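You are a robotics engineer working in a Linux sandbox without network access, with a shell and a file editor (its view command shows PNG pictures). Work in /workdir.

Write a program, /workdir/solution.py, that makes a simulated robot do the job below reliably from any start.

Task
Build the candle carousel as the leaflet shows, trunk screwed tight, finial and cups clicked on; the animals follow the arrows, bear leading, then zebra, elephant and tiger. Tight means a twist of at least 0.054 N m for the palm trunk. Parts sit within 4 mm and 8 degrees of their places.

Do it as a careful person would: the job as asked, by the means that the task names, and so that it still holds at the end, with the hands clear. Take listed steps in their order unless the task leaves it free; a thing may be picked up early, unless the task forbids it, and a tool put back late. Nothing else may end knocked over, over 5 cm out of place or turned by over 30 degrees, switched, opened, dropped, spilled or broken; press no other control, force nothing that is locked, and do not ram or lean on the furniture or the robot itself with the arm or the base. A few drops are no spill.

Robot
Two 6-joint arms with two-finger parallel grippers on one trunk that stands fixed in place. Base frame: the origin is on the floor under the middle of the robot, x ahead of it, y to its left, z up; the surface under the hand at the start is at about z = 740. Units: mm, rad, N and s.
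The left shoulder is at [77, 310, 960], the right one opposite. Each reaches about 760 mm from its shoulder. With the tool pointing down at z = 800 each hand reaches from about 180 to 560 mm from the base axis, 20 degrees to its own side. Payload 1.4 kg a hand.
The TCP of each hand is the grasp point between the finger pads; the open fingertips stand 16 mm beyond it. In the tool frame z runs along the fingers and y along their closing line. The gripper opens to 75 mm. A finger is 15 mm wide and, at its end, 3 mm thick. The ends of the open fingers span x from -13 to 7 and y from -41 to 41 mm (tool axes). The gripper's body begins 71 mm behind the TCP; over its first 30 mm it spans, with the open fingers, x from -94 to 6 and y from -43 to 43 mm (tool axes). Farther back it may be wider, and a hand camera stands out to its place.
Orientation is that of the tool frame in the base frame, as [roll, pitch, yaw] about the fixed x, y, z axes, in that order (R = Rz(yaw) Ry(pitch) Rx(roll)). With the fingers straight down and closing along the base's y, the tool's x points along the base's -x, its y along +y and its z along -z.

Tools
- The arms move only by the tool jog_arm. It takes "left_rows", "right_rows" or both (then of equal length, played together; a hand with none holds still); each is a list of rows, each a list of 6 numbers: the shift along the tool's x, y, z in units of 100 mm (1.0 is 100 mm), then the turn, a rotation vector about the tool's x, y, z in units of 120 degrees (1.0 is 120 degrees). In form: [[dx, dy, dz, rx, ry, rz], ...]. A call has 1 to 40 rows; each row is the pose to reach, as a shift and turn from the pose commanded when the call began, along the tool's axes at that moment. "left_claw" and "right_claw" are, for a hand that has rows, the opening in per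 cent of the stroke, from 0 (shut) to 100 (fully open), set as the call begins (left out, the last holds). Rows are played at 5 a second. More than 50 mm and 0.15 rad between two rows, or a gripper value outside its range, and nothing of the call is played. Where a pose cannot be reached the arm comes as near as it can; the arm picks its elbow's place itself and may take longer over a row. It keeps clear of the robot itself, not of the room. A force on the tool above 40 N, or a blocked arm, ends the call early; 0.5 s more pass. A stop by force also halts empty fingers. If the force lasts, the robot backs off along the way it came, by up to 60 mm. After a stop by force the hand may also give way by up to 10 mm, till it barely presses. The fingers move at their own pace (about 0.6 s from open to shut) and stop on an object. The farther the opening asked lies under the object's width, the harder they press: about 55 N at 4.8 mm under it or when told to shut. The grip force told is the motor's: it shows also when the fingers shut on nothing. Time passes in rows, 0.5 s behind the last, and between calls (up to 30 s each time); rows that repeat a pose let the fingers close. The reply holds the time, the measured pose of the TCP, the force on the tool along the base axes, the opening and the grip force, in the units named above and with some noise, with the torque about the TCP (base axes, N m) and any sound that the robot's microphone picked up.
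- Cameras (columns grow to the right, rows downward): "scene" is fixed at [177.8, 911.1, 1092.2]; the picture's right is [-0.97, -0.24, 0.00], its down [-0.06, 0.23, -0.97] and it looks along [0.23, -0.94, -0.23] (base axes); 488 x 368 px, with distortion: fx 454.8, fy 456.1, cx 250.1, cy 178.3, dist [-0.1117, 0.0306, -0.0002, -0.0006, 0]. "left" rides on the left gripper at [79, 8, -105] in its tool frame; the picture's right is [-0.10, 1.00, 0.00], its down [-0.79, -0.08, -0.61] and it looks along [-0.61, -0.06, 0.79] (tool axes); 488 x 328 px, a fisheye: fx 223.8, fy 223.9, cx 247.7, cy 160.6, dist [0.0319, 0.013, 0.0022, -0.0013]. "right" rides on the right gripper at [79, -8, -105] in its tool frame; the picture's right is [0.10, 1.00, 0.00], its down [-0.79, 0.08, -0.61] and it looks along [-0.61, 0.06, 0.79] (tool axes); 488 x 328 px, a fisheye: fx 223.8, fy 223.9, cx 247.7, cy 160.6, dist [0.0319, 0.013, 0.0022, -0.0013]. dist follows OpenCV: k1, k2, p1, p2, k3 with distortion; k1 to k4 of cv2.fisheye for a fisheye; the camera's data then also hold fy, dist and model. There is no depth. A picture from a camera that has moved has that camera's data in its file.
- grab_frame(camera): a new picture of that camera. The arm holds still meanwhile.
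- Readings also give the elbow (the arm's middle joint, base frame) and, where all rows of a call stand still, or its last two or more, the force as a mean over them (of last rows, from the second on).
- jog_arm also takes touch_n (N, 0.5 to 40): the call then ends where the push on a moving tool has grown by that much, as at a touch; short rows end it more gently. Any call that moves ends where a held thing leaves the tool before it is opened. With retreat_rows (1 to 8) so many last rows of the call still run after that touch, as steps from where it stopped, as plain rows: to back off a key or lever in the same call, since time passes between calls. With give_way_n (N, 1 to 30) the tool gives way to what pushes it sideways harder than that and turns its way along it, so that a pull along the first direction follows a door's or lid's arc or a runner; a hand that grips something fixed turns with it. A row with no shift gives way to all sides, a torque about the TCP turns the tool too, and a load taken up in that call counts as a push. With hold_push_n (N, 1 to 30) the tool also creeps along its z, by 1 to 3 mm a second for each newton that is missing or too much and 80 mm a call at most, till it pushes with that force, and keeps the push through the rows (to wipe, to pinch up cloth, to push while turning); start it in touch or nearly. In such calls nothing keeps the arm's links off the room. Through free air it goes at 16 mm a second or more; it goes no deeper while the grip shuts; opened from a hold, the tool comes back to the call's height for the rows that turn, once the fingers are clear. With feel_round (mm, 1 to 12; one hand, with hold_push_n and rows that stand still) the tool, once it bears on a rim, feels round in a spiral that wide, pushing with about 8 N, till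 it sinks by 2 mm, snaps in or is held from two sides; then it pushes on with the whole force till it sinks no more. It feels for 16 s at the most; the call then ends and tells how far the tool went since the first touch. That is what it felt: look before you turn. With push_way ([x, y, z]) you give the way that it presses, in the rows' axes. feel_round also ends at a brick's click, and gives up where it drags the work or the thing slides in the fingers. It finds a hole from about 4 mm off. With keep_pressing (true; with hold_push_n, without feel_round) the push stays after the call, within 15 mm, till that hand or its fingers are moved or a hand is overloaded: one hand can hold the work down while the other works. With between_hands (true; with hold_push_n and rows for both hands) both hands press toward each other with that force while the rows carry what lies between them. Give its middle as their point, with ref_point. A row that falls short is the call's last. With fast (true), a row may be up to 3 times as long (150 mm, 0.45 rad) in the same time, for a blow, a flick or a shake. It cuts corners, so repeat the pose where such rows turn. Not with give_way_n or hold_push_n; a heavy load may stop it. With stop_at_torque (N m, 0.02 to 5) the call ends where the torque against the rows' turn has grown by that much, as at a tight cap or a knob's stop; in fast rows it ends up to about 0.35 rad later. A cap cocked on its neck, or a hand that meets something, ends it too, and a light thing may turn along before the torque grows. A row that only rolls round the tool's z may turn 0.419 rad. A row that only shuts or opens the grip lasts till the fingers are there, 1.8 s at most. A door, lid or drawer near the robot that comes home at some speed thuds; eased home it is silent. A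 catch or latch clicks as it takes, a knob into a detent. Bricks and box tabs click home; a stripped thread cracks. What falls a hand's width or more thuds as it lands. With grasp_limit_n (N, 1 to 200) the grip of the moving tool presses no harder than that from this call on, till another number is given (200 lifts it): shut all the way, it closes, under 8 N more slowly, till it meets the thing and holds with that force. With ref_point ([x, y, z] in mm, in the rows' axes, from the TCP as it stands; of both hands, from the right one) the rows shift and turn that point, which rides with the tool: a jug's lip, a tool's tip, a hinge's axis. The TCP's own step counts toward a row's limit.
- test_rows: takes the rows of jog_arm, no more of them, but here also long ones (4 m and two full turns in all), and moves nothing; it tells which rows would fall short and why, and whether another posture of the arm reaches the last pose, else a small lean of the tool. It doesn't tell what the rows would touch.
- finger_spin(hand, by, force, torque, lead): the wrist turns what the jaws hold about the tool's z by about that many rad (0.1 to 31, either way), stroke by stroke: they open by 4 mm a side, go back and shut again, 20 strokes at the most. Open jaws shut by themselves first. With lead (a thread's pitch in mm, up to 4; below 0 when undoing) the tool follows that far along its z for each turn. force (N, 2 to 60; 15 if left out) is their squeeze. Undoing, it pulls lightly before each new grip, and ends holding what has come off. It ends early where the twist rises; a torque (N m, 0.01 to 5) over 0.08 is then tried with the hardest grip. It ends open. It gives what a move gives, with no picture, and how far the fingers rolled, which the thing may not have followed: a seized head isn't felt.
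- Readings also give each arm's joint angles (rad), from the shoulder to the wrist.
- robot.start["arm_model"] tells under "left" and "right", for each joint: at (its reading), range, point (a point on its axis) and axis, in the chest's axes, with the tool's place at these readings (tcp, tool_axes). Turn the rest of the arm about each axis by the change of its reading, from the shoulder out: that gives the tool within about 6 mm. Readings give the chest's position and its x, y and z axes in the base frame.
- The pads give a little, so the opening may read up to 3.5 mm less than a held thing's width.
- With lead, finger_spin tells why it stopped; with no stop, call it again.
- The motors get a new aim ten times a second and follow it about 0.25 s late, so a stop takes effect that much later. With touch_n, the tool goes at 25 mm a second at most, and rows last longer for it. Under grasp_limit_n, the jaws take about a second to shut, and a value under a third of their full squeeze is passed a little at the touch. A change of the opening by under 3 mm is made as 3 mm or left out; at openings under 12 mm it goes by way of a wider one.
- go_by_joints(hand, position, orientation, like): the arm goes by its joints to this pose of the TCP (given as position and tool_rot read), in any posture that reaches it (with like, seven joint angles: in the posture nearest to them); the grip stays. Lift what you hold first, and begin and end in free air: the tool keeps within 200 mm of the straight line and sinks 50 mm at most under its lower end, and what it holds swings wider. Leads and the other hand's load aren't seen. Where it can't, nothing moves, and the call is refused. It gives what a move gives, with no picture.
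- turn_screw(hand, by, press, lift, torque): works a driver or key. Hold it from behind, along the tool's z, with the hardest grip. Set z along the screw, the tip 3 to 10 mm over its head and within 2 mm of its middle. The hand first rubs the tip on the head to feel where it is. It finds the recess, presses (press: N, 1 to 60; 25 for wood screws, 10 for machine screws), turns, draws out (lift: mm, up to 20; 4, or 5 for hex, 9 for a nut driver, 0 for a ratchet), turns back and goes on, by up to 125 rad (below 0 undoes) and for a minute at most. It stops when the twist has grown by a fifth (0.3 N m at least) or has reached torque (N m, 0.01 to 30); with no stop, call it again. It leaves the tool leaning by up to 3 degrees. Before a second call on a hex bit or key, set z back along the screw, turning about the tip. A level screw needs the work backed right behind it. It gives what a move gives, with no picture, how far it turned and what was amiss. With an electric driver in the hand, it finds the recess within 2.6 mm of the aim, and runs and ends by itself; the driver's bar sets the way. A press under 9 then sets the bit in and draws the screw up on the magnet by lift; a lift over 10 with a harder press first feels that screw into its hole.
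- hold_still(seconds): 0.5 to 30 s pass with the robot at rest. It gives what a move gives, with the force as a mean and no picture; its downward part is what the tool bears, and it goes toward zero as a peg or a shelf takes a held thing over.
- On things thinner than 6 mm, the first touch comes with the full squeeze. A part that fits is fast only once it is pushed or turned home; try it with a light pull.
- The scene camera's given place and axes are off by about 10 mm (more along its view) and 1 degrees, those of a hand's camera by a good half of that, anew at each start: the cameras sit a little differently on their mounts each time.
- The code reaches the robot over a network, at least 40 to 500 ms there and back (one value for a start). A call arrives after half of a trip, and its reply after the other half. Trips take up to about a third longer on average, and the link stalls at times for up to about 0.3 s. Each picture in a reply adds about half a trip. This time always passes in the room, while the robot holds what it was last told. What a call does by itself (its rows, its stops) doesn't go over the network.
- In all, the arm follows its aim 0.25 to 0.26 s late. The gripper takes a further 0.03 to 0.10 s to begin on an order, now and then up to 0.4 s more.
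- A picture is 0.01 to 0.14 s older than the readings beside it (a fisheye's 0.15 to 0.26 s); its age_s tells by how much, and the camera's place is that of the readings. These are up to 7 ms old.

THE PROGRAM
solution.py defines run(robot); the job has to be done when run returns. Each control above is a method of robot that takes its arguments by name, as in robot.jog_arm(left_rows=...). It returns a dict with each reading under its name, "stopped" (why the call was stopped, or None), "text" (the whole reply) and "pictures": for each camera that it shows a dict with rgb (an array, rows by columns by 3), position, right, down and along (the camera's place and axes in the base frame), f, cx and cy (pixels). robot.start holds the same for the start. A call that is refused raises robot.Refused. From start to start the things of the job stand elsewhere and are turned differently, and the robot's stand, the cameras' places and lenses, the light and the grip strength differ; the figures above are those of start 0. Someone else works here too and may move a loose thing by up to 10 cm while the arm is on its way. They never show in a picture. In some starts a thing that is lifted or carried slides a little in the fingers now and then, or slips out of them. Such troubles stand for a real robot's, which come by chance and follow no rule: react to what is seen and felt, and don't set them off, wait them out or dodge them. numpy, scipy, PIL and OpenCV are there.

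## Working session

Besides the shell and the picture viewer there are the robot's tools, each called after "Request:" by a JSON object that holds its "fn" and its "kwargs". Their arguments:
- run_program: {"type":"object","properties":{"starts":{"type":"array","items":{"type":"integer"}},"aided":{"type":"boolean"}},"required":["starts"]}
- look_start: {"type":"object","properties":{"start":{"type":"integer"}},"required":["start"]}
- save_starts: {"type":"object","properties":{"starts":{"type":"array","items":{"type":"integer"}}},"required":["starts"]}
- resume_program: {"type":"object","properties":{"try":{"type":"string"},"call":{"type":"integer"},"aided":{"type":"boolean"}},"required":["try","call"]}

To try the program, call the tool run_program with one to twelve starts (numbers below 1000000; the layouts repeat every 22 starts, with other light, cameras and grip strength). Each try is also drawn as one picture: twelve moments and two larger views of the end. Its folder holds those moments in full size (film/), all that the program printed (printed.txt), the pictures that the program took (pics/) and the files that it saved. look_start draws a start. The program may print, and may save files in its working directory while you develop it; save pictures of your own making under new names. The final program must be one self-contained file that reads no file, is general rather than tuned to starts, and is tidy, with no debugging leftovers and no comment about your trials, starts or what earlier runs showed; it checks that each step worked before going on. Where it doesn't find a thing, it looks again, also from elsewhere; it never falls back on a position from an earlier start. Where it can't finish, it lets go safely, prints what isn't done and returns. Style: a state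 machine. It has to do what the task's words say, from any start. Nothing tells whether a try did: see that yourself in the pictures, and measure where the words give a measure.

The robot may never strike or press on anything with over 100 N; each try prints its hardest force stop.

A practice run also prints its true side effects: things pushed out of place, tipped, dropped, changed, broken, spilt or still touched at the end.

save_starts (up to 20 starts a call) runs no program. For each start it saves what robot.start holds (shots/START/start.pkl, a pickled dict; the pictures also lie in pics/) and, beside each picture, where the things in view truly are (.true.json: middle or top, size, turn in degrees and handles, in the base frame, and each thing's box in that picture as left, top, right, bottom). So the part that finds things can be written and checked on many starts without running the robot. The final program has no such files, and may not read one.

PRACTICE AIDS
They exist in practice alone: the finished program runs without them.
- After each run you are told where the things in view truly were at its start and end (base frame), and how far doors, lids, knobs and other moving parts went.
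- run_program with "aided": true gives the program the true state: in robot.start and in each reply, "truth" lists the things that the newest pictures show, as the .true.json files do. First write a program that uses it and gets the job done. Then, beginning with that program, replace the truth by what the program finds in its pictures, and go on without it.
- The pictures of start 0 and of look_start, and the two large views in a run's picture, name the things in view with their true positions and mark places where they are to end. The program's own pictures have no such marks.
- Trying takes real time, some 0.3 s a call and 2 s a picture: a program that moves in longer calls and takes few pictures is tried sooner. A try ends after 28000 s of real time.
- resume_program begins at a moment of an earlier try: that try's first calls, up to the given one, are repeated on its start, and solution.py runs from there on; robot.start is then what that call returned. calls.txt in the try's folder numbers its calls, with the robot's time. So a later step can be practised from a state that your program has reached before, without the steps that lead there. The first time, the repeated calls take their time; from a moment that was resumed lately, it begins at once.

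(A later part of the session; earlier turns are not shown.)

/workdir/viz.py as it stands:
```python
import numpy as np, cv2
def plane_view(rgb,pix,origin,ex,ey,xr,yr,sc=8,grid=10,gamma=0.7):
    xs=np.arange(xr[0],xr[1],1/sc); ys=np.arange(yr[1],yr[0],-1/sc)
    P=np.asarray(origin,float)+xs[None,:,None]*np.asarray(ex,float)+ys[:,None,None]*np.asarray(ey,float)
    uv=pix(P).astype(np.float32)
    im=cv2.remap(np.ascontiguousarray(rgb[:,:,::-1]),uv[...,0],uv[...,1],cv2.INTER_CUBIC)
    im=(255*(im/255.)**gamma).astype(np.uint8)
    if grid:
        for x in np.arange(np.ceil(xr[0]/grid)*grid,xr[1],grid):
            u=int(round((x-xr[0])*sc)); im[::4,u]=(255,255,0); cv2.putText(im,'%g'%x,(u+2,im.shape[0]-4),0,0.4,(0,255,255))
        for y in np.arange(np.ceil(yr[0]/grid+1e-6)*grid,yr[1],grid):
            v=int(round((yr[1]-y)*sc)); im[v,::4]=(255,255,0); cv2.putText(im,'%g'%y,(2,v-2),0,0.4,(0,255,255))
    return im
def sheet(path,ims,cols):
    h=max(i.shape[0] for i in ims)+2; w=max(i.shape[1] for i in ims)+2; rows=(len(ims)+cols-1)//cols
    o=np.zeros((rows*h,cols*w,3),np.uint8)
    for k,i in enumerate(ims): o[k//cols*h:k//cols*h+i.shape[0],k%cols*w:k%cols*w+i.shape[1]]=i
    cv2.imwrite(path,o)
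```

```bash
cd /workdir && cat src/e_fit.py src/x_arm.py lib.py
```

```text
# -------------------------------------------- fitting shapes to the pictures

SIGHT_STEPS = np.cumsum(np.r_[1.0, np.geomspace(0.8, 9, 30)])
TONES = np.array([[0.35, 0.45, 0.2], [1.3, -1.3, 0], [0.0, 1.0, -1.0]], np.float32)   # lightness and two hues
SAMPLE = 0.5                                                                          # pixels
SPREAD = np.random.default_rng(0).normal(size=(1500, 6))


def sample(image, pixels):
    pixels = pixels.astype(np.float32)
    flat = cv2.remap(image, pixels[..., 0].reshape(len(pixels), -1), pixels[..., 1].reshape(len(pixels), -1),
                     cv2.INTER_LINEAR, borderMode=cv2.BORDER_REPLICATE)
    return flat.reshape(pixels.shape[:-1] + image.shape[2:])


def in_view(shot, points):
    """Which points lie inside the picture and are not behind the hand."""
    pixels = np.round(shot.pixels(points)).astype(int)
    inside = ((pixels > 2) & (pixels < shot.lens.size - 3)).all(-1)
    pixels = np.clip(pixels, 0, shot.lens.size - 1)
    in_hand = (points - shot.tcp) @ shot.tool
    before_fingers = (norm(in_hand) < 70) & ((np.abs(in_hand[..., 1]) < shot.width / 2 + 1.5) | (in_hand[..., 0] > FINGER_FRONT))
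    return inside & (~shot.covered[pixels[..., 1], pixels[..., 0]] | before_fingers)


def unhidden(shot, points, things):
    """Which points none of the things hides."""
    seen = np.ones(len(points), bool)
    if len(points):
        sight = points[:, None] + unit(shot.place - points)[:, None] * SIGHT_STEPS[:, None]
        low, high = sight.min((0, 1)), sight.max((0, 1))
        for thing in things:
            middle = thing.middle()
            if norm(middle - np.clip(middle, low, high)) < norm(np.ptp(thing.shape.box, axis=0)) / 2:
                seen &= thing.distance(sight, 0.1).min(1) > -0.2
    return seen


def visible_edges(shot, thing, others, only=None):
    """The middles and runs of the bits of a thing's edges that a picture shows."""
    edges = thing.shape.edges
    to_camera = (shot.place - thing.position) @ thing.axes - edges[:, 0]
    facing = np.einsum("nki,ni->nk", edges[:, 2:], to_camera) > 0
    edges = edges[(facing[:, 0] != facing[:, 1]) | (facing[:, 0] & thing.shape.sharp)]
    points = thing.point(edges[:, 0])
    keep = in_view(shot, points) & (True if only is None else only(points))
    edges, points = edges[keep] @ thing.axes.T, points[keep]
    keep = unhidden(shot, points + 0.3 * unit(edges[:, 2] + edges[:, 3]), [thing] + others)
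    return points[keep], edges[keep, 1]


class Trace:
    """How sharply a picture changes on short lines across the edges that a thing would show there."""

    def __init__(self, shot, points, runs, pivot, reach):
        pixels = shot.pixels(points)
        run = shot.pixels(points + runs / 2) - shot.pixels(points - runs / 2)
        along = unit(run)
        self.across = along[:, ::-1] * [1, -1]
        self.weights = np.minimum(norm(run), 3.0) / 3
        shifts = np.stack([((shot.pixels(points + 0.1 * e) - pixels) * self.across).sum(1) for e in np.eye(3)], 1) * 10
        self.slopes = np.hstack([shifts, np.cross(points - pivot, shifts)])
        self.offsets = np.arange(-reach, reach + SAMPLE / 2, SAMPLE)
        lines = pixels[:, None] + self.across[:, None] * self.offsets[:, None]
        colour = sum(sample(shot.rgb, lines + k * along[:, None]).astype(np.float32) for k in (-1, 0, 1)) / 3
        change = norm(ndimage.gaussian_filter1d(np.log(colour + 25) @ TONES.T, 1.3, axis=1, order=1)) / SAMPLE
        self.strength = change / (change + 0.07)
        self.strength[sample(shot.covered.view(np.uint8), lines) > shot.covered.view(np.uint8)[
            tuple(np.round(pixels[:, ::-1]).astype(int).T)][:, None]] = 0.2

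    def scores(self, steps, blur):
        """How well the edges would lie after each of some small moves."""
        table = ndimage.gaussian_filter1d(self.strength, blur / SAMPLE, axis=1)
        table -= ndimage.gaussian_filter1d(self.strength, (2 * blur + 1.5) / SAMPLE, axis=1)
        index = np.clip((steps @ self.slopes.T - self.offsets[0]) / SAMPLE + 0.5, 0, len(self.offsets) - 1).astype(int)
        return table[np.arange(len(table)), index] @ self.weights

    def nearest(self, step, width):
        """For each line the offset of the edge nearest to where a move puts it, and how clear that edge is."""
        s = self.strength
        rise, fall = s[:, 1:-1] - s[:, :-2], s[:, 1:-1] - s[:, 2:]
        places = self.offsets[1:-1] + SAMPLE / 2 * (rise - fall) / np.maximum(rise + fall, 1e-6)
        off = places - (self.slopes @ step)[:, None]
        merit = ((rise > 0) & (fall >= 0)) * np.clip(s[:, 1:-1] - 0.15, 0, 0.45) / 0.45 * np.exp(-0.5 * (off / width) ** 2)
        rows, best = np.arange(len(s)), merit.argmax(1)
        return np.clip(places[rows, best], self.offsets[0], self.offsets[-1]), merit[rows, best]

    def equations(self, step, width):
        """Normal equations for the move, allowing that the whole picture may sit a little off."""
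        offsets, merit = self.nearest(step, width)
        design = np.hstack([self.slopes, self.across])
        weighted = design.T * merit * self.weights / 0.6 ** 2
        normal, target = weighted @ design + np.diag([0] * 6 + [0.5 ** -2] * 2), weighted @ offsets
        ease = normal[:6, 6:] @ np.linalg.inv(normal[6:, 6:])
        return normal[:6, :6] - ease @ normal[6:, :6], target[:6] - ease @ target[6:]


def doubt(shift, turn_z=0.0, rise=None, tilt=0.0):
    """A covariance of a pose: shifts in mm, turns in rad."""
    return np.diag([shift, shift, shift if rise is None else rise, tilt, tilt, turn_z]) ** 2 + 1e-10 * np.eye(6)


def fit(thing, shots, prior, others=(), only=None, pivot=None):
    """The pose near a thing's own that suits the pictures best.

    The result carries its covariance and its match: the share of its edges that the pictures bear out.
    """
    pivot = thing.middle() if pivot is None else pivot
    root, stiffness = np.linalg.cholesky(prior), np.linalg.inv(prior)
    total, posed = np.zeros(6), thing.moved()
    posed.match, posed.evidence, posed.covariance = 0.0, 0.0, prior
    for search in (1.0, 0.25, 0.0):
        centre = pivot + total[:3]
        traces = []
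        for shot in shots:
            points, runs = visible_edges(shot, posed, list(others), only)
            if len(points) >= 8:
                scale = shot.lens.focal[0] / norm(points - shot.place).min()
                swing = np.sqrt(prior.diagonal()[:3].max() + prior.diagonal()[3:].max() * norm(points - centre).max() ** 2)
                traces.append(Trace(shot, points, runs, centre, np.ceil(4 + min(2.5 * search * swing * scale, 26))))
        if not traces:
            return posed
        step = np.zeros(6)
        if search:
            pixels = max(np.percentile(norm(t.slopes @ root), 80) for t in traces)
            for narrowing in (search, search / 3):
                steps = step + narrowing * np.vstack([np.zeros(6), SPREAD[:1500 if narrowing == 1 else 300]]) @ root.T
                scores = sum(t.scores(steps, np.clip(pixels * narrowing / 5, 0.4, 2)) for t in traces)
                step = steps[np.argmax(scores - 0.02 * scores.max() * (((total + steps) @ stiffness) * (total + steps)).sum(1))]
        for width in (1.5, 1.0, 0.8):
            normals, targets = zip(*(t.equations(step, width) for t in traces))
            step = np.linalg.solve(sum(normals) + stiffness, sum(targets) - stiffness @ total)
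        total += step
        posed = thing.moved(pivot + total[:3] + turn(total[3:]) @ (thing.position - pivot), turn(total[3:]) @ thing.axes)
        posed.evidence = sum(t.weights.sum() for t in traces)
        posed.match = sum(t.nearest(step, 0.8)[1] @ t.weights for t in traces) / posed.evidence
        posed.covariance = np.linalg.inv(sum(normals) + stiffness)
    return posed
import pickle,time,os
np.set_printoptions(precision=1,suppress=True,linewidth=190)
LOG=[]
def extra(r):
    return [l for l in r['text'].split('\n') if not l.startswith(('t:','left_','right_','chest','right joints allow','left joints allow'))]
def canon(side,q):
    s=1 if side=='right' else -1
    return np.array([s*q[0],q[1],q[3]-np.pi/2,q[4]-np.pi/2,-s*(q[5]-np.pi/2),-s*q[6]])
def ori(y=0,p=0,r=0): return tool_axes(*np.radians([y,p,r]))
class X:
    robot=None; truth={}; calls=0
def call(name,**kw):
    r=getattr(X.robot,name)(**kw); X.calls+=1
    for t in r.get('truth') or []: X.truth[t['name']]=t
    X.all=r.get('truth')
    if 't' in r:
        X.last=r
        for a in X.arms: a.update(r)
    return r
def tr(name): return [t for n,t in X.truth.items() if name in n][0]
def trs(name): t=tr(name); return f"{name}{[int(v) for v in t['centre']]} y{t['yaw']:.0f} T{t['tilt']}"
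BAND=np.array([7,14,16,18,10,9])*1e-3
class XArm:
    def __init__(s,side):
        s.side=side; s.cal=Calibration(side); s.q=None; s.play=0; s.aim=None; s.bias=np.zeros(6)
    def update(s,r):
        q=canon(s.side,r[s.side+'_joint angles'])
        q=(q+inverse(s.side,np.array(r[s.side+'_position']),forward(s.side,q)[1])[0])/2 if inverse(s.side,*forward(s.side,q))[1]>10 else q
        if s.q is not None: s.play=np.clip(s.play-(q[0]-s.q[0]),-PLAY,PLAY)
        else: s.aim=q.copy()
        s.q=q; s.F=np.array(r[s.side+'_contact_force']); s.M=np.array(r[s.side+'_moment']); s.w=r[s.side+'_width']; s.g=r[s.side+'_grasp_force']
        s.tq=s.cal.true_joints(q+np.eye(6)[0]*s.play); s.p,s.R=s.cal.forward(s.tq)
    def toq(s,p,R):
        q,sl,m=s.cal.inverse(np.array(p,float),R); q=s.cal.motor_joints(q)
        if sl<1 or min((q-JOINT_LOW).min(),(JOINT_HIGH-q).min())<0.01: raise Exception(f'unreachable {p} {sl} {q}')
        return q
    def rows(s,qs):
        p0,R0=forward(s.side,s.aim); o=[]
        for q in qs:
            p,R=forward(s.side,q); o.append([float(v) for v in np.r_[R0.T@(p-p0)/100,Rotation.from_matrix(R0.T@R).as_rotvec()/np.radians(120)]])
        return o
    def play_q(s,qs,claw=None,free=True,**kw):
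        for i in range(0,len(qs),40):
            kw[s.side+'_rows']=s.rows(qs[i:i+40])
            if claw is not None: kw[s.side+'_claw']=float(claw/0.75)
            r=call('jog_arm',**kw); s.aim=qs[i:i+40][-1].copy(); s.r=r
            if 'out of reach' in r['text']: s.aim=s.q.copy(); raise Exception(str(extra(r)))
            if r['stopped']: s.aim=s.q.copy(); break
        if free: s.aim=np.clip(s.aim,s.q-BAND*1.3,s.q+BAND*1.3)
        if (r['stopped'] and 'touch_n' not in kw) or 'reach' in r['text']: print('!!',s.side,r['stopped'],extra(r))
        return r
    def joint(s,p,R,hold=0,**kw):
        q=s.toq(p,R); s.goal=np.array(p,float),R; s.bias[:]=0
        n=1
        while True:
            qs=[s.aim+(q-s.aim)*k/n for k in range(n+1)]; P=[forward(s.side,x) for x in qs]
            if max(max(norm(a[0]-b[0])/38,norm(turn_between(a[1],b[1]))/0.14) for a,b in zip(P,P[1:]))<1: break
            n+=1
        return s.play_q(qs[1:]+[q]*hold,**kw)
    def line(s,p,R=None,step=20,hold=0,**kw):
        p0,R0=s.goal; R=R0 if R is None else R; p=np.array(p,float); w=turn_between(R0,R)
        n=int(max(1,np.ceil(norm(p-p0)/step),np.ceil(norm(w)/0.12)))
        qs=[s.toq(p0+(p-p0)*k/n,turn(w*k/n)@R0)+s.bias for k in range(1,n+1)]; s.goal=p,R
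        r=s.play_q(qs+[qs[-1]]*hold,**kw)
        if r['stopped']: s.goal=s.p.copy(),R; s.bias[:]=0
        return r
    def by(s,d,**kw): return s.line(s.goal[0]+d,**kw)
    def settle(s,tol=0.5,n=6):
        for i in range(n):
            e=s.goal[0]-s.p
            if norm(e*[1,1,.5])<tol: break
            s.bias+=np.linalg.solve(jacobian(s.side,s.tq),np.r_[e,turn_between(s.R,s.goal[1])*0.3])*(1 if i<2 else 0.7); s.line(*s.goal,hold=1)
        return s.p-s.goal[0]
    def grip(s,w,f=None,**kw):
        if f: kw['grasp_limit_n']=f
        return s.play_q([s.aim]*(6 if f else 1),claw=w,free=False,**kw)
    def look(s,tag=None):
        r=call('grab_frame',camera=s.side); p=r['pictures'][s.side]
        q=joints_of_picture(s.side,p); q[0]+=s.play
        sh=Shot(p['rgb'],Lens(p),s.cal,q,s.w); sh.tag=tag; sh.truth=r.get('truth'); LOG.append(sh); return sh
def save():
    pickle.dump([dict(rgb=x.rgb,side=x.side,joints=x.joints,width=x.width,tag=x.tag,truth=x.truth,slack=x.slack) for x in LOG],open('shots.pkl','wb'))
    pickle.dump({a.side:vars(a.cal) for a in X.arms},open('cal.pkl','wb'))
def mark(name):
    print('MARK',name,X.calls); pickle.dump((X.calls,X.truth,[{k:(vars(v) if k=='cal' else v) for k,v in vars(a).items() if k!='r'} for a in X.arms]),open('m_'+name+'.pkl','wb'))
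VIEWS=[(290,330,960,0,-12,0),(420,330,950,0,0,0),(560,320,950,0,22,0),(520,200,960,20,30,-25),(400,230,950,80,5,0),(300,130,950,30,-5,0),(430,110,960,25,8,20),(560,100,960,20,42,0),(420,170,950,-30,18,-15),(370,170,960,-70,5,10),(330,270,1000,0,30,25),(300,20,1000,35,25,-20),(400,0,980,60,35,0),(340,230,1060,10,8,0),(470,260,1090,0,35,0)]
def begin(robot,resume=None):
    X.robot=robot; X.arms=a,b=XArm('right'),XArm('left')
    if resume:
        X.calls,X.truth,st=pickle.load(open('/workdir/runs/'+resume.replace('/','/m_')+'.pkl','rb'))
        for x,d in zip(X.arms,st): vars(x.cal).update(d.pop('cal')); vars(x).update(d)
        return a,b
    for t in robot.start['truth']: X.truth[t['name']]=t
    for x in X.arms: x.update(robot.start)
    b.joint([280,430,1000],ori())
    for x,sg in ((a,1),(b,-1)):
        for px,y,z,yaw,pitch,roll in VIEWS:
            try: x.joint([px,-sg*y,z],ori(sg*yaw,pitch,sg*roll),hold=1); x.look('cal')
            except Exception as e: print(e)
        x.joint([300,-sg*300,980],ori(0,10))
    print(calibrate(LOG,[a.cal,b.cal]),a.cal.values*np.r_[[1e3]*6,1,1,1,[1e3]*3,1,1,1],b.cal.values*np.r_[[1e3]*6,1,1,1,[1e3]*3,1,1,1],sep='\n'); call('hold_still',seconds=0.5); mark('cal')
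    return a,b
def az(a,p): return np.degrees(bearing(np.array(p)-SHOULDER[a.side]))
def at(p,R,g=(0,0,8)): return np.array(p,float)-R@np.array(g,float)
def pick(a,p,R,w,f=20,g=(0,0,8),tag=None,top=900):
    t=at(p,R,g); a.joint([*t[:2],top],R,claw=w); a.line(t+[0,0,35],hold=1); a.settle(1); a.look(tag); a.line(t,step=10,hold=1); e=a.settle(0.7); a.look(tag)
    a.grip(0,f); print('picked',tag,'err',e,'w',a.w,'g',a.g,'after',a.p-t); a.look(tag); a.bias[:]=0; a.line([*t[:2],top])
def sweep(a,t,R,name,offs,depth,touch=4,above=8):
    for o in offs:
        p=t+[o[0],o[1],above]; a.line(p,R,hold=1); e=a.settle(0.4); p0=a.p.copy(); f0=a.F.copy()
        r=a.by([0,0,-above-depth],step=2,touch_n=touch,free=False,hold=2)
        print(o,'from',p0-t,'to',a.p-t,'F',a.F-f0,'w',a.w,'stop' if r['stopped'] else '',trs(name),trs('base'),extra(r) if o is offs[0] else '')
        a.bias[:]=0; a.line([*a.goal[0][:2],t[2]+above+4],step=8)
import pickle,sys,numpy as np,cv2
exec(''.join(open('/workdir/src/'+f).read() for f in sorted(f for f in __import__('os').listdir('/workdir/src') if f[0]<'x' and f.endswith('.py'))))
from viz import *
import json,glob
np.set_printoptions(precision=2,suppress=True,linewidth=190)
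def load(run):
    d=pickle.load(open(f'/workdir/runs/{run}/shots.pkl','rb')); c=pickle.load(open(f'/workdir/runs/{run}/cal.pkl','rb'))
    cals={}
    for s in SIDES:
        cals[s]=Calibration(s); cals[s].values=c[s].get('values',np.zeros(15))
    lens={}
    for s in SIDES:
        j=json.load(open(sorted(glob.glob(f'/workdir/runs/{run}/pics/*_{s}.json'))[0]))
        j['rgb']=d[0]['rgb']; lens[s]=Lens(j)
    o=[]
    for x in d:
        sh=Shot(x['rgb'],lens[x['side']],cals[x['side']],x['joints'],x['width']); sh.slack=x['slack']; sh.locate(); sh.tag=x['tag']; sh.truth=x['truth']; o.append(sh)
    return o,cals

SC=np.r_[[1e3]*6,1,1,1,[1e3]*3,1,1,1]
def load_old(run):
    L=pickle.load(open('/workdir/runs/'+run+'/log.pkl','rb')); cal={s:Calibration(s) for s in SIDES}; shots=[]; play={s:0 for s in SIDES}; lastq={}
    for r in L:
        if 'cmd' in r:
            s=r['cmd'][0]; q0=(1 if s=='right' else -1)*r[s+'_joint angles'][0]; w=r[s+'_width']
            play[s]=np.clip(play[s]-(q0-lastq.get(s,q0)),-PLAY,PLAY); lastq[s]=q0
        elif r['tag'] in('cal','claw'):
            s=list(r['pictures'])[0]; p=r['pictures'][s]; q=joints_of_picture(s,p); q[0]+=play[s]
            shots.append(Shot(p['rgb'],Lens(p),cal[s],q,w)); shots[-1].truth=r.get('truth'); shots[-1].tag=r['tag']
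    return shots,cal

def overlay(s,things,half=None,px=380,others=(),dots=True):
    t=things[0]; half=half or norm(np.ptp(t.shape.box,axis=0))*0.55; p=t.middle(); sc=px/2/half
    d=unit(p-s.place); ex=unit(np.cross(d,UP)); ey=np.cross(ex,d)
    im=plane_view(s.rgb,s.pixels,p,ex,ey,(-half,half),(-half,half),sc,0)
    for t in things if dots else []:
        P,_=visible_edges(s,t,[o for o in list(things)+list(others) if o is not t]); v=P-s.place; Q=s.place+v*(norm(p-s.place)/(v@d))[:,None]-p
        for u,w in zip((Q@ex+half)*sc,(half-Q@ey)*sc): cv2.circle(im,(int(u*8),int(w*8)),6,(255,255,0),-1,cv2.LINE_AA,3)
    return im
def truth_things(T):
    o=[]
    for t in T:
        n=t['name'].split()[-1]; R=rot_z(np.radians(t['yaw'])); th=Thing(n,[0,0,0],R)
        c=th.shape.box.mean(0)
        if n in('bear','zebra','elephant','tiger'): x=th.shape.solids[1].outline[:,0]; c[0]=(x.min()+x.max())/2
        th.position=np.array(t['centre'])-R@c
        if not t['tilt']: th.position[2]=t['foot_top_z'][0]
        th.tilt=t['tilt']; o.append(th)
    C=sorted([t for t in o if t.name=='candle'],key=lambda t:t.position[0])
    if len(C)==4 and all(abs(t.position[2]-748)<1 for t in C):
        R=rot_z(bearing(C[3].position-C[0].position)); r=Thing('rack',np.mean([t.position for t in C],0)-R@RACK_CANDLES.mean(0),R); r.tilt=0; o.append(r)
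    return o
def all_truth(S):
    T={}
    for s in S:
        for t in s.truth or []: T[(t['name'],tuple(t['centre']))]=t
    return list(T.values())
def best_shots(S,t,n=6):
    p=t.middle(); o=[s for s in S if in_view(s,p[None])[0]]; o.sort(key=lambda s:norm(s.place-p)); return o[:n]
def load_cal(run,upto=None):
    import os
    f=f'/workdir/runs/{run}/c{upto}.pkl'; S,c=load(run); n=upto or sum(s.tag=='cal' for s in S)
    if os.path.exists(f):
        v,sl=pickle.load(open(f,'rb'))
        for s in SIDES: c[s].values=v[s]
        for s,x in zip(S,sl): s.slack=x
    else:
        for s in S: s.slack=np.zeros(6); s.locate()
        calibrate(S[:n],[c['right'],c['left']]); pickle.dump(({s:c[s].values for s in SIDES},[s.slack for s in S]),open(f,'wb'))
    for s in S: s.locate(); s.covered=hand_mask(s,3)
    return S,c
```

```bash
cd /workdir && cat k2.py f1.py tab.py viz.py; python3 tab.py; ls runs runs/010_start3 | head -60
```

```text
from lib import *
OUT=pickle.load(open('k1.pkl','rb'))
def extras(s):
    q=s['tq']; side=s['side']; pl=s['place']-s['stand']; J=jacobian(side,q,pl); T=holding_torques(side,q); o,ax,tcp,R=chain(side,q); z=np.zeros(3)
    E={}
    for j in (1,2,3,4): E['sag%d'%j]=-J[:,j]*T[j]*1e-3
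    for j in range(6): E['gain%d'%j]=J[:,j]*(q[j]-[0,0.3,0,-0.3,0,0][j])*1e-3
    def rot(a,at): return np.r_[np.cross(a,pl-at),a]
    E['basesag']=rot(ax[1],o[0])*T[1]*-1e-3
    E['upper']=np.r_[unit(o[2]-o[1]),z]; E['fore']=np.r_[unit(o[3]-o[2]),z]; E['link']=np.r_[unit(o[4]-o[3]),z]; E['rad']=np.r_[unit(o[1]-o[0]),z]; E['lat']=np.r_[ax[1],z]
    E['tiltx']=rot(np.eye(3)[0],o[0])*1e-3; E['tilty']=rot(np.eye(3)[1],o[0])*1e-3
    for k in (0,1): E['ctilt'+'xy'[k]]=rot(np.eye(3)[k],np.array([0,0,960.]))*1e-3
    return E
def solve(run,names,per_arm=(),anchor=True):
    D=OUT[run]; S=D['shots']; n=len(S); cols=[(k,None) for k in names]+[(k,s) for k in per_arm for s in SIDES]; m=30+6*n+len(cols); K=len(D['F'])
    L=np.zeros((6*n,m))
    for i,s in enumerate(S):
        J=jacobian(s['side'],s['tq'],s['place']-s['stand']); B=np.hstack([J,np.kron(np.eye(2),s['tool']),np.eye(6,3)]); B[:3,:6]-=s['lever']; f=15*SIDES.index(s['side'])
        L[6*i:6*i+6,f:f+15]=B; L[6*i:6*i+6,30+6*i:36+6*i]=J; E=extras(s)
        for k,(nm,sd) in enumerate(cols):
            if sd in(None,s['side']): L[6*i:6*i+6,30+6*n+k]=E[nm]
    state=np.concatenate([D['values'][s] for s in SIDES]+[s['slack'] for s in S]+[np.zeros(len(cols))])
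    pr=np.r_[np.tile(CALIBRATION_SPREAD,2),np.tile(JOINT_SLACK,n),[30.]*len(cols)]**-2
    N=np.zeros((m+6*K,)*2); g=np.zeros(m+6*K); N[:m,:m]=L.T@D['N']@L+np.diag(pr); g[:m]=L.T@D['g']+pr*state; c0=(pr*state**2).sum()
    for k,(nm,tp,fp,E) in enumerate(D['F']):
        sl=slice(m+6*k,m+6*k+6); w=np.array([.5,.5,.5,.003,.003,.1])**-2*(1 if anchor and nm not in('base','rack') else 1e-4); e=np.r_[fp-tp,0,0,0]; N[sl,sl]+=np.diag(w); g[sl]+=w*e; c0+=(w*e*e).sum()
        for i,H,b in E:
            T=np.eye(6); T[:3,3:]=-skew((fp-S[i]['place'])[None])[0]; A=np.zeros((6,m+6*K)); A[:,:m]=-T@L[6*i:6*i+6]; A[:,sl]=np.eye(6); N+=A.T@H@A; g-=A.T@b
    x=-np.linalg.solve(N,g); sd=np.sqrt(np.diag(np.linalg.inv(N))); st=state+x[:m]
    print('  ',run,'chi %.0f'%(c0+g@x),' '.join('%s%s=%.1f(%.1f)'%(a,(b or ' ')[0],v,s) for (a,b),v,s in zip(cols,st[30+6*n:],sd[30+6*n:m])),'| j',(st[[1,2,3,16,17,18]]*1e3).round(0))
if __name__=='__main__':
  for names,pa,an in (([],[],False),([],[],True),(['ctiltx','ctilty'],[],True),([],['tiltx','tilty'],True),(['sag1','sag2','sag3','sag4'],[],True),(['sag1','sag2','sag3','sag4','ctiltx','ctilty'],[],True),(['sag1','sag2','sag3','sag4','upper','fore','link','rad'],[],True),(['sag1','sag2','sag3','sag4'],['gain%d'%j for j in range(6)],True)):
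    print(names,pa,an)
    for run in OUT: solve(run,names,pa,an)
from lib import *
import time
run,n=sys.argv[1],int(sys.argv[2]); S,c=load_cal(run,n or None); S=S[:int(sys.argv[3])]
TT=[t for t in truth_things(all_truth(S)) if not t.tilt]; ims=[]; E=[]
for t in TT:
    t0=time.time(); sh=best_shots(S,t,10); f=fit(t,sh,doubt(3,0.05,3))
    f=fit(f,sh,doubt(1,0.02,1))
    print('%-10s'%t.name,t.position.round(0),'err',(f.position-t.position).round(1),'yaw %.1f'%np.degrees(wrap(f.yaw()-t.yaw())),'match %.2f ev %.0f'%(f.match,f.evidence),'sd',np.sqrt(f.covariance.diagonal()[:3]).round(2),'%.2fs'%(time.time()-t0))
    ims.append(overlay(sh[0],[f])); E.append(np.r_[t.position,f.position-t.position])
E=np.array(E); A=np.c_[np.ones(len(E)),(E[:,:2]-[450,-100])/1000]; k=np.linalg.lstsq(A,E[:,3:],rcond=None)[0]; print(k.T,'\nresid',(E[:,3:]-A@k).std(0))
sheet('v/a.png',ims[:16],4)
import json,pickle,numpy as np
def truth(s):
    th={}
    for c in ['scene','right','left']:
        for t in json.load(open(f'shots/{s}/pics/000_{c}.true.json'))['things']:
            th[(t['name'],tuple(t['centre']))]=t
    return [th[k] for k in sorted(th)]
if __name__=='__main__':
  for s in range(26):
    d=pickle.load(open(f'shots/{s}/start.pkl','rb'))
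    o=[]
    for t in truth(s):
        n=t['name'].split()[-1][:5]
        if n=='candl' and any(x.startswith('candl') for x in o): continue
        o.append(f"{n}({t['centre'][0]:.0f},{t['centre'][1]:.0f},{t['yaw']:.0f}"+(f",T{t['tilt']}" if t['tilt'] else '')+")")
    print(s,'z',truth(s)[0]['foot_top_z'][0],'chest',d['chest position'],'L',d['left_position'],'R',d['right_position'],'\n   ',' '.join(o))
import numpy as np, cv2
def plane_view(rgb,pix,origin,ex,ey,xr,yr,sc=8,grid=10,gamma=0.7):
    xs=np.arange(xr[0],xr[1],1/sc); ys=np.arange(yr[1],yr[0],-1/sc)
    P=np.asarray(origin,float)+xs[None,:,None]*np.asarray(ex,float)+ys[:,None,None]*np.asarray(ey,float)
    uv=pix(P).astype(np.float32)
    im=cv2.remap(np.ascontiguousarray(rgb[:,:,::-1]),uv[...,0],uv[...,1],cv2.INTER_CUBIC)
    im=(255*(im/255.)**gamma).astype(np.uint8)
    if grid:
        for x in np.arange(np.ceil(xr[0]/grid)*grid,xr[1],grid):
            u=int(round((x-xr[0])*sc)); im[::4,u]=(255,255,0); cv2.putText(im,'%g'%x,(u+2,im.shape[0]-4),0,0.4,(0,255,255))
        for y in np.arange(np.ceil(yr[0]/grid+1e-6)*grid,yr[1],grid):
            v=int(round((yr[1]-y)*sc)); im[v,::4]=(255,255,0); cv2.putText(im,'%g'%y,(2,v-2),0,0.4,(0,255,255))
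    return im
def sheet(path,ims,cols):
    h=max(i.shape[0] for i in ims)+2; w=max(i.shape[1] for i in ims)+2; rows=(len(ims)+cols-1)//cols
    o=np.zeros((rows*h,cols*w,3),np.uint8)
    for k,i in enumerate(ims): o[k//cols*h:k//cols*h+i.shape[0],k%cols*w:k%cols*w+i.shape[1]]=i
    cv2.imwrite(path,o)
0 z 740.0 chest [0.1, 0.1, 960.1] L [275.0, 447.0, 1009.3] R [344.0, -195.7, 959.1] 
    colla(389,12,-13) finia(612,-92,63,T85) cup(636,-19,72) base(485,-131,-91) fan(428,-360,100) turnt(595,-342,123) crown(322,-300,98) trunk(592,66,88) candl(389,123,88) bear(316,-58,-130) eleph(370,184,131) tiger(291,55,34) zebra(276,190,2)
1 z 740.0 chest [0.1, 0.0, 960.1] L [275.9, 446.3, 957.7] R [341.4, -197.0, 958.8] 
    colla(387,-69,5) finia(443,177,121,T85) cup(744,87,102) base(533,-115,-90) fan(483,-344,92) turnt(649,-323,143) crown(356,-275,81) trunk(648,60,90) candl(443,110,90) bear(372,-135,81) eleph(391,-5,88) tiger(705,-144,-90) zebra(366,-197,148)
2 z 740.0 chest [-0.2, -0.1, 960.1] L [297.9, 405.1, 993.0] R [294.5, -262.7, 959.0] 
    colla(446,-347,-161) finia(679,58,130,T85) cup(358,-17,1,T18) base(524,-205,-91) fan(406,-462,91) turnt(586,-382,99) crown(346,-344,108) trunk(598,-40,90) candl(393,10,90) bear(572,93,107) eleph(371,100,-180) tiger(307,-84,-169) zebra(331,-252,70)
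3 z 740.0 chest [-0.0, 0.0, 960.1] L [291.1, 419.1, 1000.6] R [330.4, -220.8, 992.7] 
    colla(350,-154,176) finia(659,106,-18,T85) cup(384,-41,-65) base(562,-134,-179) fan(478,-410,100) turnt(627,-386,-66) crown(346,-383,-70) trunk(648,10,90) candl(443,60,90) bear(399,-275,110) eleph(342,52,-77) tiger(438,146,133) zebra(423,-130,58)
4 z 740.0 chest [0.1, 0.1, 959.8] L [276.3, 443.3, 1008.7] R [375.4, -191.8, 958.1] 
    colla(556,-255,-131) finia(728,-174,-75,T85) cup(375,-76,101) cup(567,195,-99) base(573,-123,-89) fan(530,-362,95) turnt(686,-362,-77) crown(421,-227,-97) candl(451,117,86) bear(384,103,-11) eleph(385,-14,-113) tiger(454,182,82) zebra(420,-338,133)
5 z 740.0 chest [0.0, -0.1, 960.1] L [276.2, 440.1, 1003.0] R [301.9, -141.4, 959.0] 
    colla(330,-66,66) finia(542,21,170,T85) cup(442,192,-74) base(533,-115,-90) fan(489,-347,93) turnt(639,-297,-78) crown(376,-209,-180) trunk(648,60,90) candl(443,110,90) bear(388,-145,34) eleph(348,158,-55) tiger(393,-49,99) zebra(321,30,88)
6 z 740.0 chest [-0.2, 0.0, 960.1] L [281.4, 434.8, 958.1] R [328.6, -219.3, 959.1] 
    colla(349,-45,-84) finia(554,50,82,T85) cup(271,14,96) base(483,-115,-90) fan(423,-355,105) turnt(570,-316,-75) crown(309,-167,-123) trunk(586,62,91) candl(381,110,91) bear(307,75,-154) eleph(296,-66,102) tiger(500,192,-96) zebra(299,-418,20)
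7 z 740.0 chest [-0.1, -0.1, 960.0] L [278.3, 438.2, 986.1] R [350.8, -181.4, 959.0] 
    colla(605,-174,-50) finia(606,-49,92,T85) cup(393,60,90) base(461,-80,-88) fan(423,-350,93) turnt(572,-299,-71) crown(291,-158,122) trunk(598,60,90) candl(393,110,90) bear(305,41,84) eleph(292,167,45) tiger(296,-366,-29) zebra(388,-234,5)
8 z 740.0 chest [-0.1, -0.0, 959.9] L [274.8, 448.2, 958.1] R [333.0, -212.5, 959.0] 
    colla(294,-89,34) finia(279,-27,-153,T85) cup(724,111,60) base(433,-115,-90) fan(362,-360,94) turnt(532,-309,-76) crown(271,-259,110) trunk(551,64,92) candl(345,107,92) bear(518,172,-119) eleph(614,178,120) tiger(291,67,83) zebra(239,199,-63)
9 z 740.0 chest [0.1, -0.1, 960.2] L [296.8, 400.2, 958.5] R [319.4, -296.5, 959.1] 
    colla(664,-122,-54) finia(613,148,43,T85) cup(572,91,157) base(533,-165,-90) fan(472,-437,175) turnt(638,-370,-100) crown(371,-256,-151) trunk(619,-16,93) candl(412,21,93) bear(454,151,20) eleph(353,-122,122) tiger(353,-391,90) zebra(443,94,65)
10 z 740.0 chest [-0.1, -0.0, 960.0] L [278.7, 436.9, 993.5] R [299.5, -147.8, 1012.9] 
    colla(355,-245,118) finia(492,175,9,T85) cup(603,105,-146) base(433,-115,-90) fan(407,-352,95) turnt(556,-384,95) crown(284,-294,97) trunk(517,36,84) candl(318,106,84) bear(292,-47,-60) eleph(629,183,52) tiger(368,178,9) zebra(260,-157,68)
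11 z 740.0 chest [-0.1, 0.1, 960.0] L [265.6, 72.0, 1003.7] R [292.4, -161.7, 1023.8] 
    colla(255,-140,24) finia(209,21,-90,T85) cup(318,166,-1) base(383,-165,-90) fan(329,-386,96) turnt(488,-352,-73) crown(197,-339,-97) trunk(486,15,87) candl(284,75,87) bear(227,-218,101) eleph(508,139,2) tiger(199,-57,139) zebra(208,102,157)
12 z 740.0 chest [0.1, 0.1, 960.1] L [314.9, 117.5, 958.8] R [355.7, -220.4, 958.6] 
    colla(302,-280,-171) finia(419,105,143,T85) cup(379,162,-157) base(472,-147,-91) fan(320,-392,97) turnt(527,-372,-73) crown(296,-153,-147) trunk(548,7,94) candl(340,43,94) bear(251,52,25) eleph(264,201,90) tiger(424,-350,81) zebra(233,-52,95)
13 z 740.0 chest [0.1, -0.1, 960.2] L [297.4, 402.8, 957.1] R [355.8, -273.1, 959.1] 
    colla(655,-261,137) finia(558,57,-81,T85) cup(339,-269,-49) base(483,-215,-90) fan(428,-460,100) turnt(572,-413,-79) crown(319,-362,115) trunk(515,-71,86) candl(314,-6,86) bear(289,135,-121) eleph(654,-5,97) tiger(305,-493,-70) zebra(418,-347,103)
14 z 740.0 chest [0.1, 0.2, 960.0] L [313.0, 356.6, 956.9] R [273.8, -283.4, 958.6] 
    colla(301,-138,44) finia(663,23,144,T85) cup(625,-278,-122) base(483,-215,-90) fan(456,-446,110) turnt(617,-386,-180) crown(324,-335,113) trunk(541,-66,80) candl(347,17,80) bear(418,80,-163) eleph(351,-206,67) tiger(477,90,107) zebra(342,-451,-79)
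15 z 740.0 chest [0.1, 0.0, 960.0] L [273.0, 443.9, 956.8] R [338.4, -203.4, 959.0] 
    colla(232,-42,-82) finia(557,-93,-19,T85) cup(371,209,-111) base(433,-115,-90) fan(326,-343,172) turnt(493,-322,178) crown(254,-206,-166) trunk(539,57,93) candl(332,97,93) bear(292,-93,159) eleph(261,75,-72) tiger(299,-26,132) zebra(228,-137,168)
16 z 740.0 chest [-0.0, 0.0, 960.2] L [293.5, 408.7, 957.6] R [283.7, -176.0, 1022.2] 
    colla(335,-381,-83) finia(662,-50,55,T85) cup(351,17,31) base(533,-115,-90) fan(487,-336,91) turnt(621,-296,-78) crown(366,-254,105) trunk(664,60,89) candl(460,115,89) bear(682,-14,175) eleph(331,-170,143) tiger(451,193,84) zebra(374,-50,-8)
17 z 740.0 chest [-0.1, -0.1, 960.1] L [287.8, 423.7, 990.5] R [320.1, -231.8, 960.1] 
    colla(682,-417,32) finia(683,148,140,T85) cup(619,194,33) base(584,-91,-86) fan(473,-371,100) turnt(638,-328,-95) crown(381,-262,105) trunk(648,60,90) candl(443,110,90) bear(427,-182,130) eleph(353,57,84) tiger(330,6,-21) zebra(418,-46,-87)
18 z 740.0 chest [-0.1, 0.0, 960.0] L [289.3, 422.7, 958.5] R [329.2, -217.7, 1004.1] 
    colla(357,48,80) cup(273,-14,-162) cup(339,108,163) base(417,-148,172) fan(429,-405,97) turnt(602,-379,-60) crown(291,-318,81) trunk(612,6,87) candl(410,66,87) bear(335,-13,-1) eleph(385,158,177) tiger(282,-173,-88) zebra(477,-294,-10)
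19 z 740.0 chest [0.2, -0.0, 960.1] L [320.4, 98.1, 960.0] R [301.9, -141.3, 1006.9] 
    colla(359,-59,-89) finia(670,144,2,T85) cup(430,149,-72) base(555,-116,167) fan(498,-338,84) turnt(661,-323,17) crown(375,-270,113) trunk(635,44,92) candl(428,87,92) bear(314,173,-93) eleph(363,76,8) tiger(357,8,125) zebra(397,200,31)
20 z 740.0 chest [-0.0, -0.0, 959.9] L [314.9, 115.6, 959.6] R [301.9, -140.2, 960.0] 
    colla(359,-178,130) finia(689,72,158,T85) cup(405,-101,94) base(567,-124,-1) fan(472,-407,95) turnt(626,-300,175) crown(341,-382,63) trunk(636,14,89) candl(432,68,89) bear(413,135,27) eleph(342,129,-18) tiger(542,149,-120) zebra(346,66,47)
21 z 740.0 chest [-0.1, -0.1, 960.0] L [287.1, 422.8, 957.7] R [287.1, -171.2, 1028.1] 
    colla(338,-84,179) finia(681,-175,-70,T85) cup(586,147,-46) base(531,-160,-88) fan(486,-402,90) turnt(639,-346,-76) crown(332,-327,33) trunk(628,-12,84) candl(429,58,84) bear(525,122,-18) eleph(452,148,45) tiger(363,-150,114) zebra(318,-225,88)
22 z 740.0 chest [-0.1, 0.0, 959.9] L [271.8, 447.1, 957.5] R [311.4, -123.0, 959.3] 
    colla(389,12,-13) finia(612,-92,63,T85) cup(636,-19,72) base(485,-131,-91) fan(428,-360,100) turnt(595,-342,123) crown(322,-300,98) trunk(592,66,88) candl(389,123,88) bear(316,-58,-130) eleph(370,184,131) tiger(291,55,34) zebra(276,190,2)
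23 z 740.0 chest [0.1, 0.1, 960.0] L [277.9, 444.3, 1015.6] R [349.2, -183.7, 958.7] 
    colla(387,-69,5) finia(443,177,121,T85) cup(744,87,102) base(533,-115,-90) fan(483,-344,92) turnt(649,-323,143) crown(356,-275,81) trunk(648,60,90) candl(443,110,90) bear(372,-135,81) eleph(391,-5,88) tiger(705,-144,-90) zebra(366,-197,148)
24 z 740.0 chest [-0.0, -0.0, 960.1] L [298.3, 403.5, 958.3] R [329.7, -217.6, 958.9] 
    colla(446,-347,-161) finia(679,58,130,T85) cup(358,-17,1,T18) base(524,-205,-91) fan(406,-462,91) turnt(586,-382,99) crown(346,-344,108) trunk(598,-40,90) candl(393,10,90) bear(572,93,107) eleph(371,100,-180) tiger(307,-84,-169) zebra(331,-252,70)
25 z 740.0 chest [-0.1, -0.0, 959.9] L [292.0, 419.7, 999.1] R [342.1, -202.4, 959.6] 
    colla(350,-154,176) finia(659,106,-18,T85) cup(384,-41,-65) base(562,-134,-179) fan(478,-410,100) turnt(627,-386,-66) crown(346,-383,-70) trunk(648,10,90) candl(443,60,90) bear(399,-275,110) eleph(342,52,-77) tiger(438,146,133) zebra(423,-130,58)
runs:
002_start1
004_start0
005_start18
005_start8
006_start11
006_start17
006_start4
007_start11
008_start10
009_start10
010_start3

runs/010_start3:
S.pkl
c49.pkl
cNone.pkl
cal.pkl
calls.txt
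film
film.png
m_cal.pkl
pics
printed.txt
shots.pkl
solution.py
stiff.pkl
```

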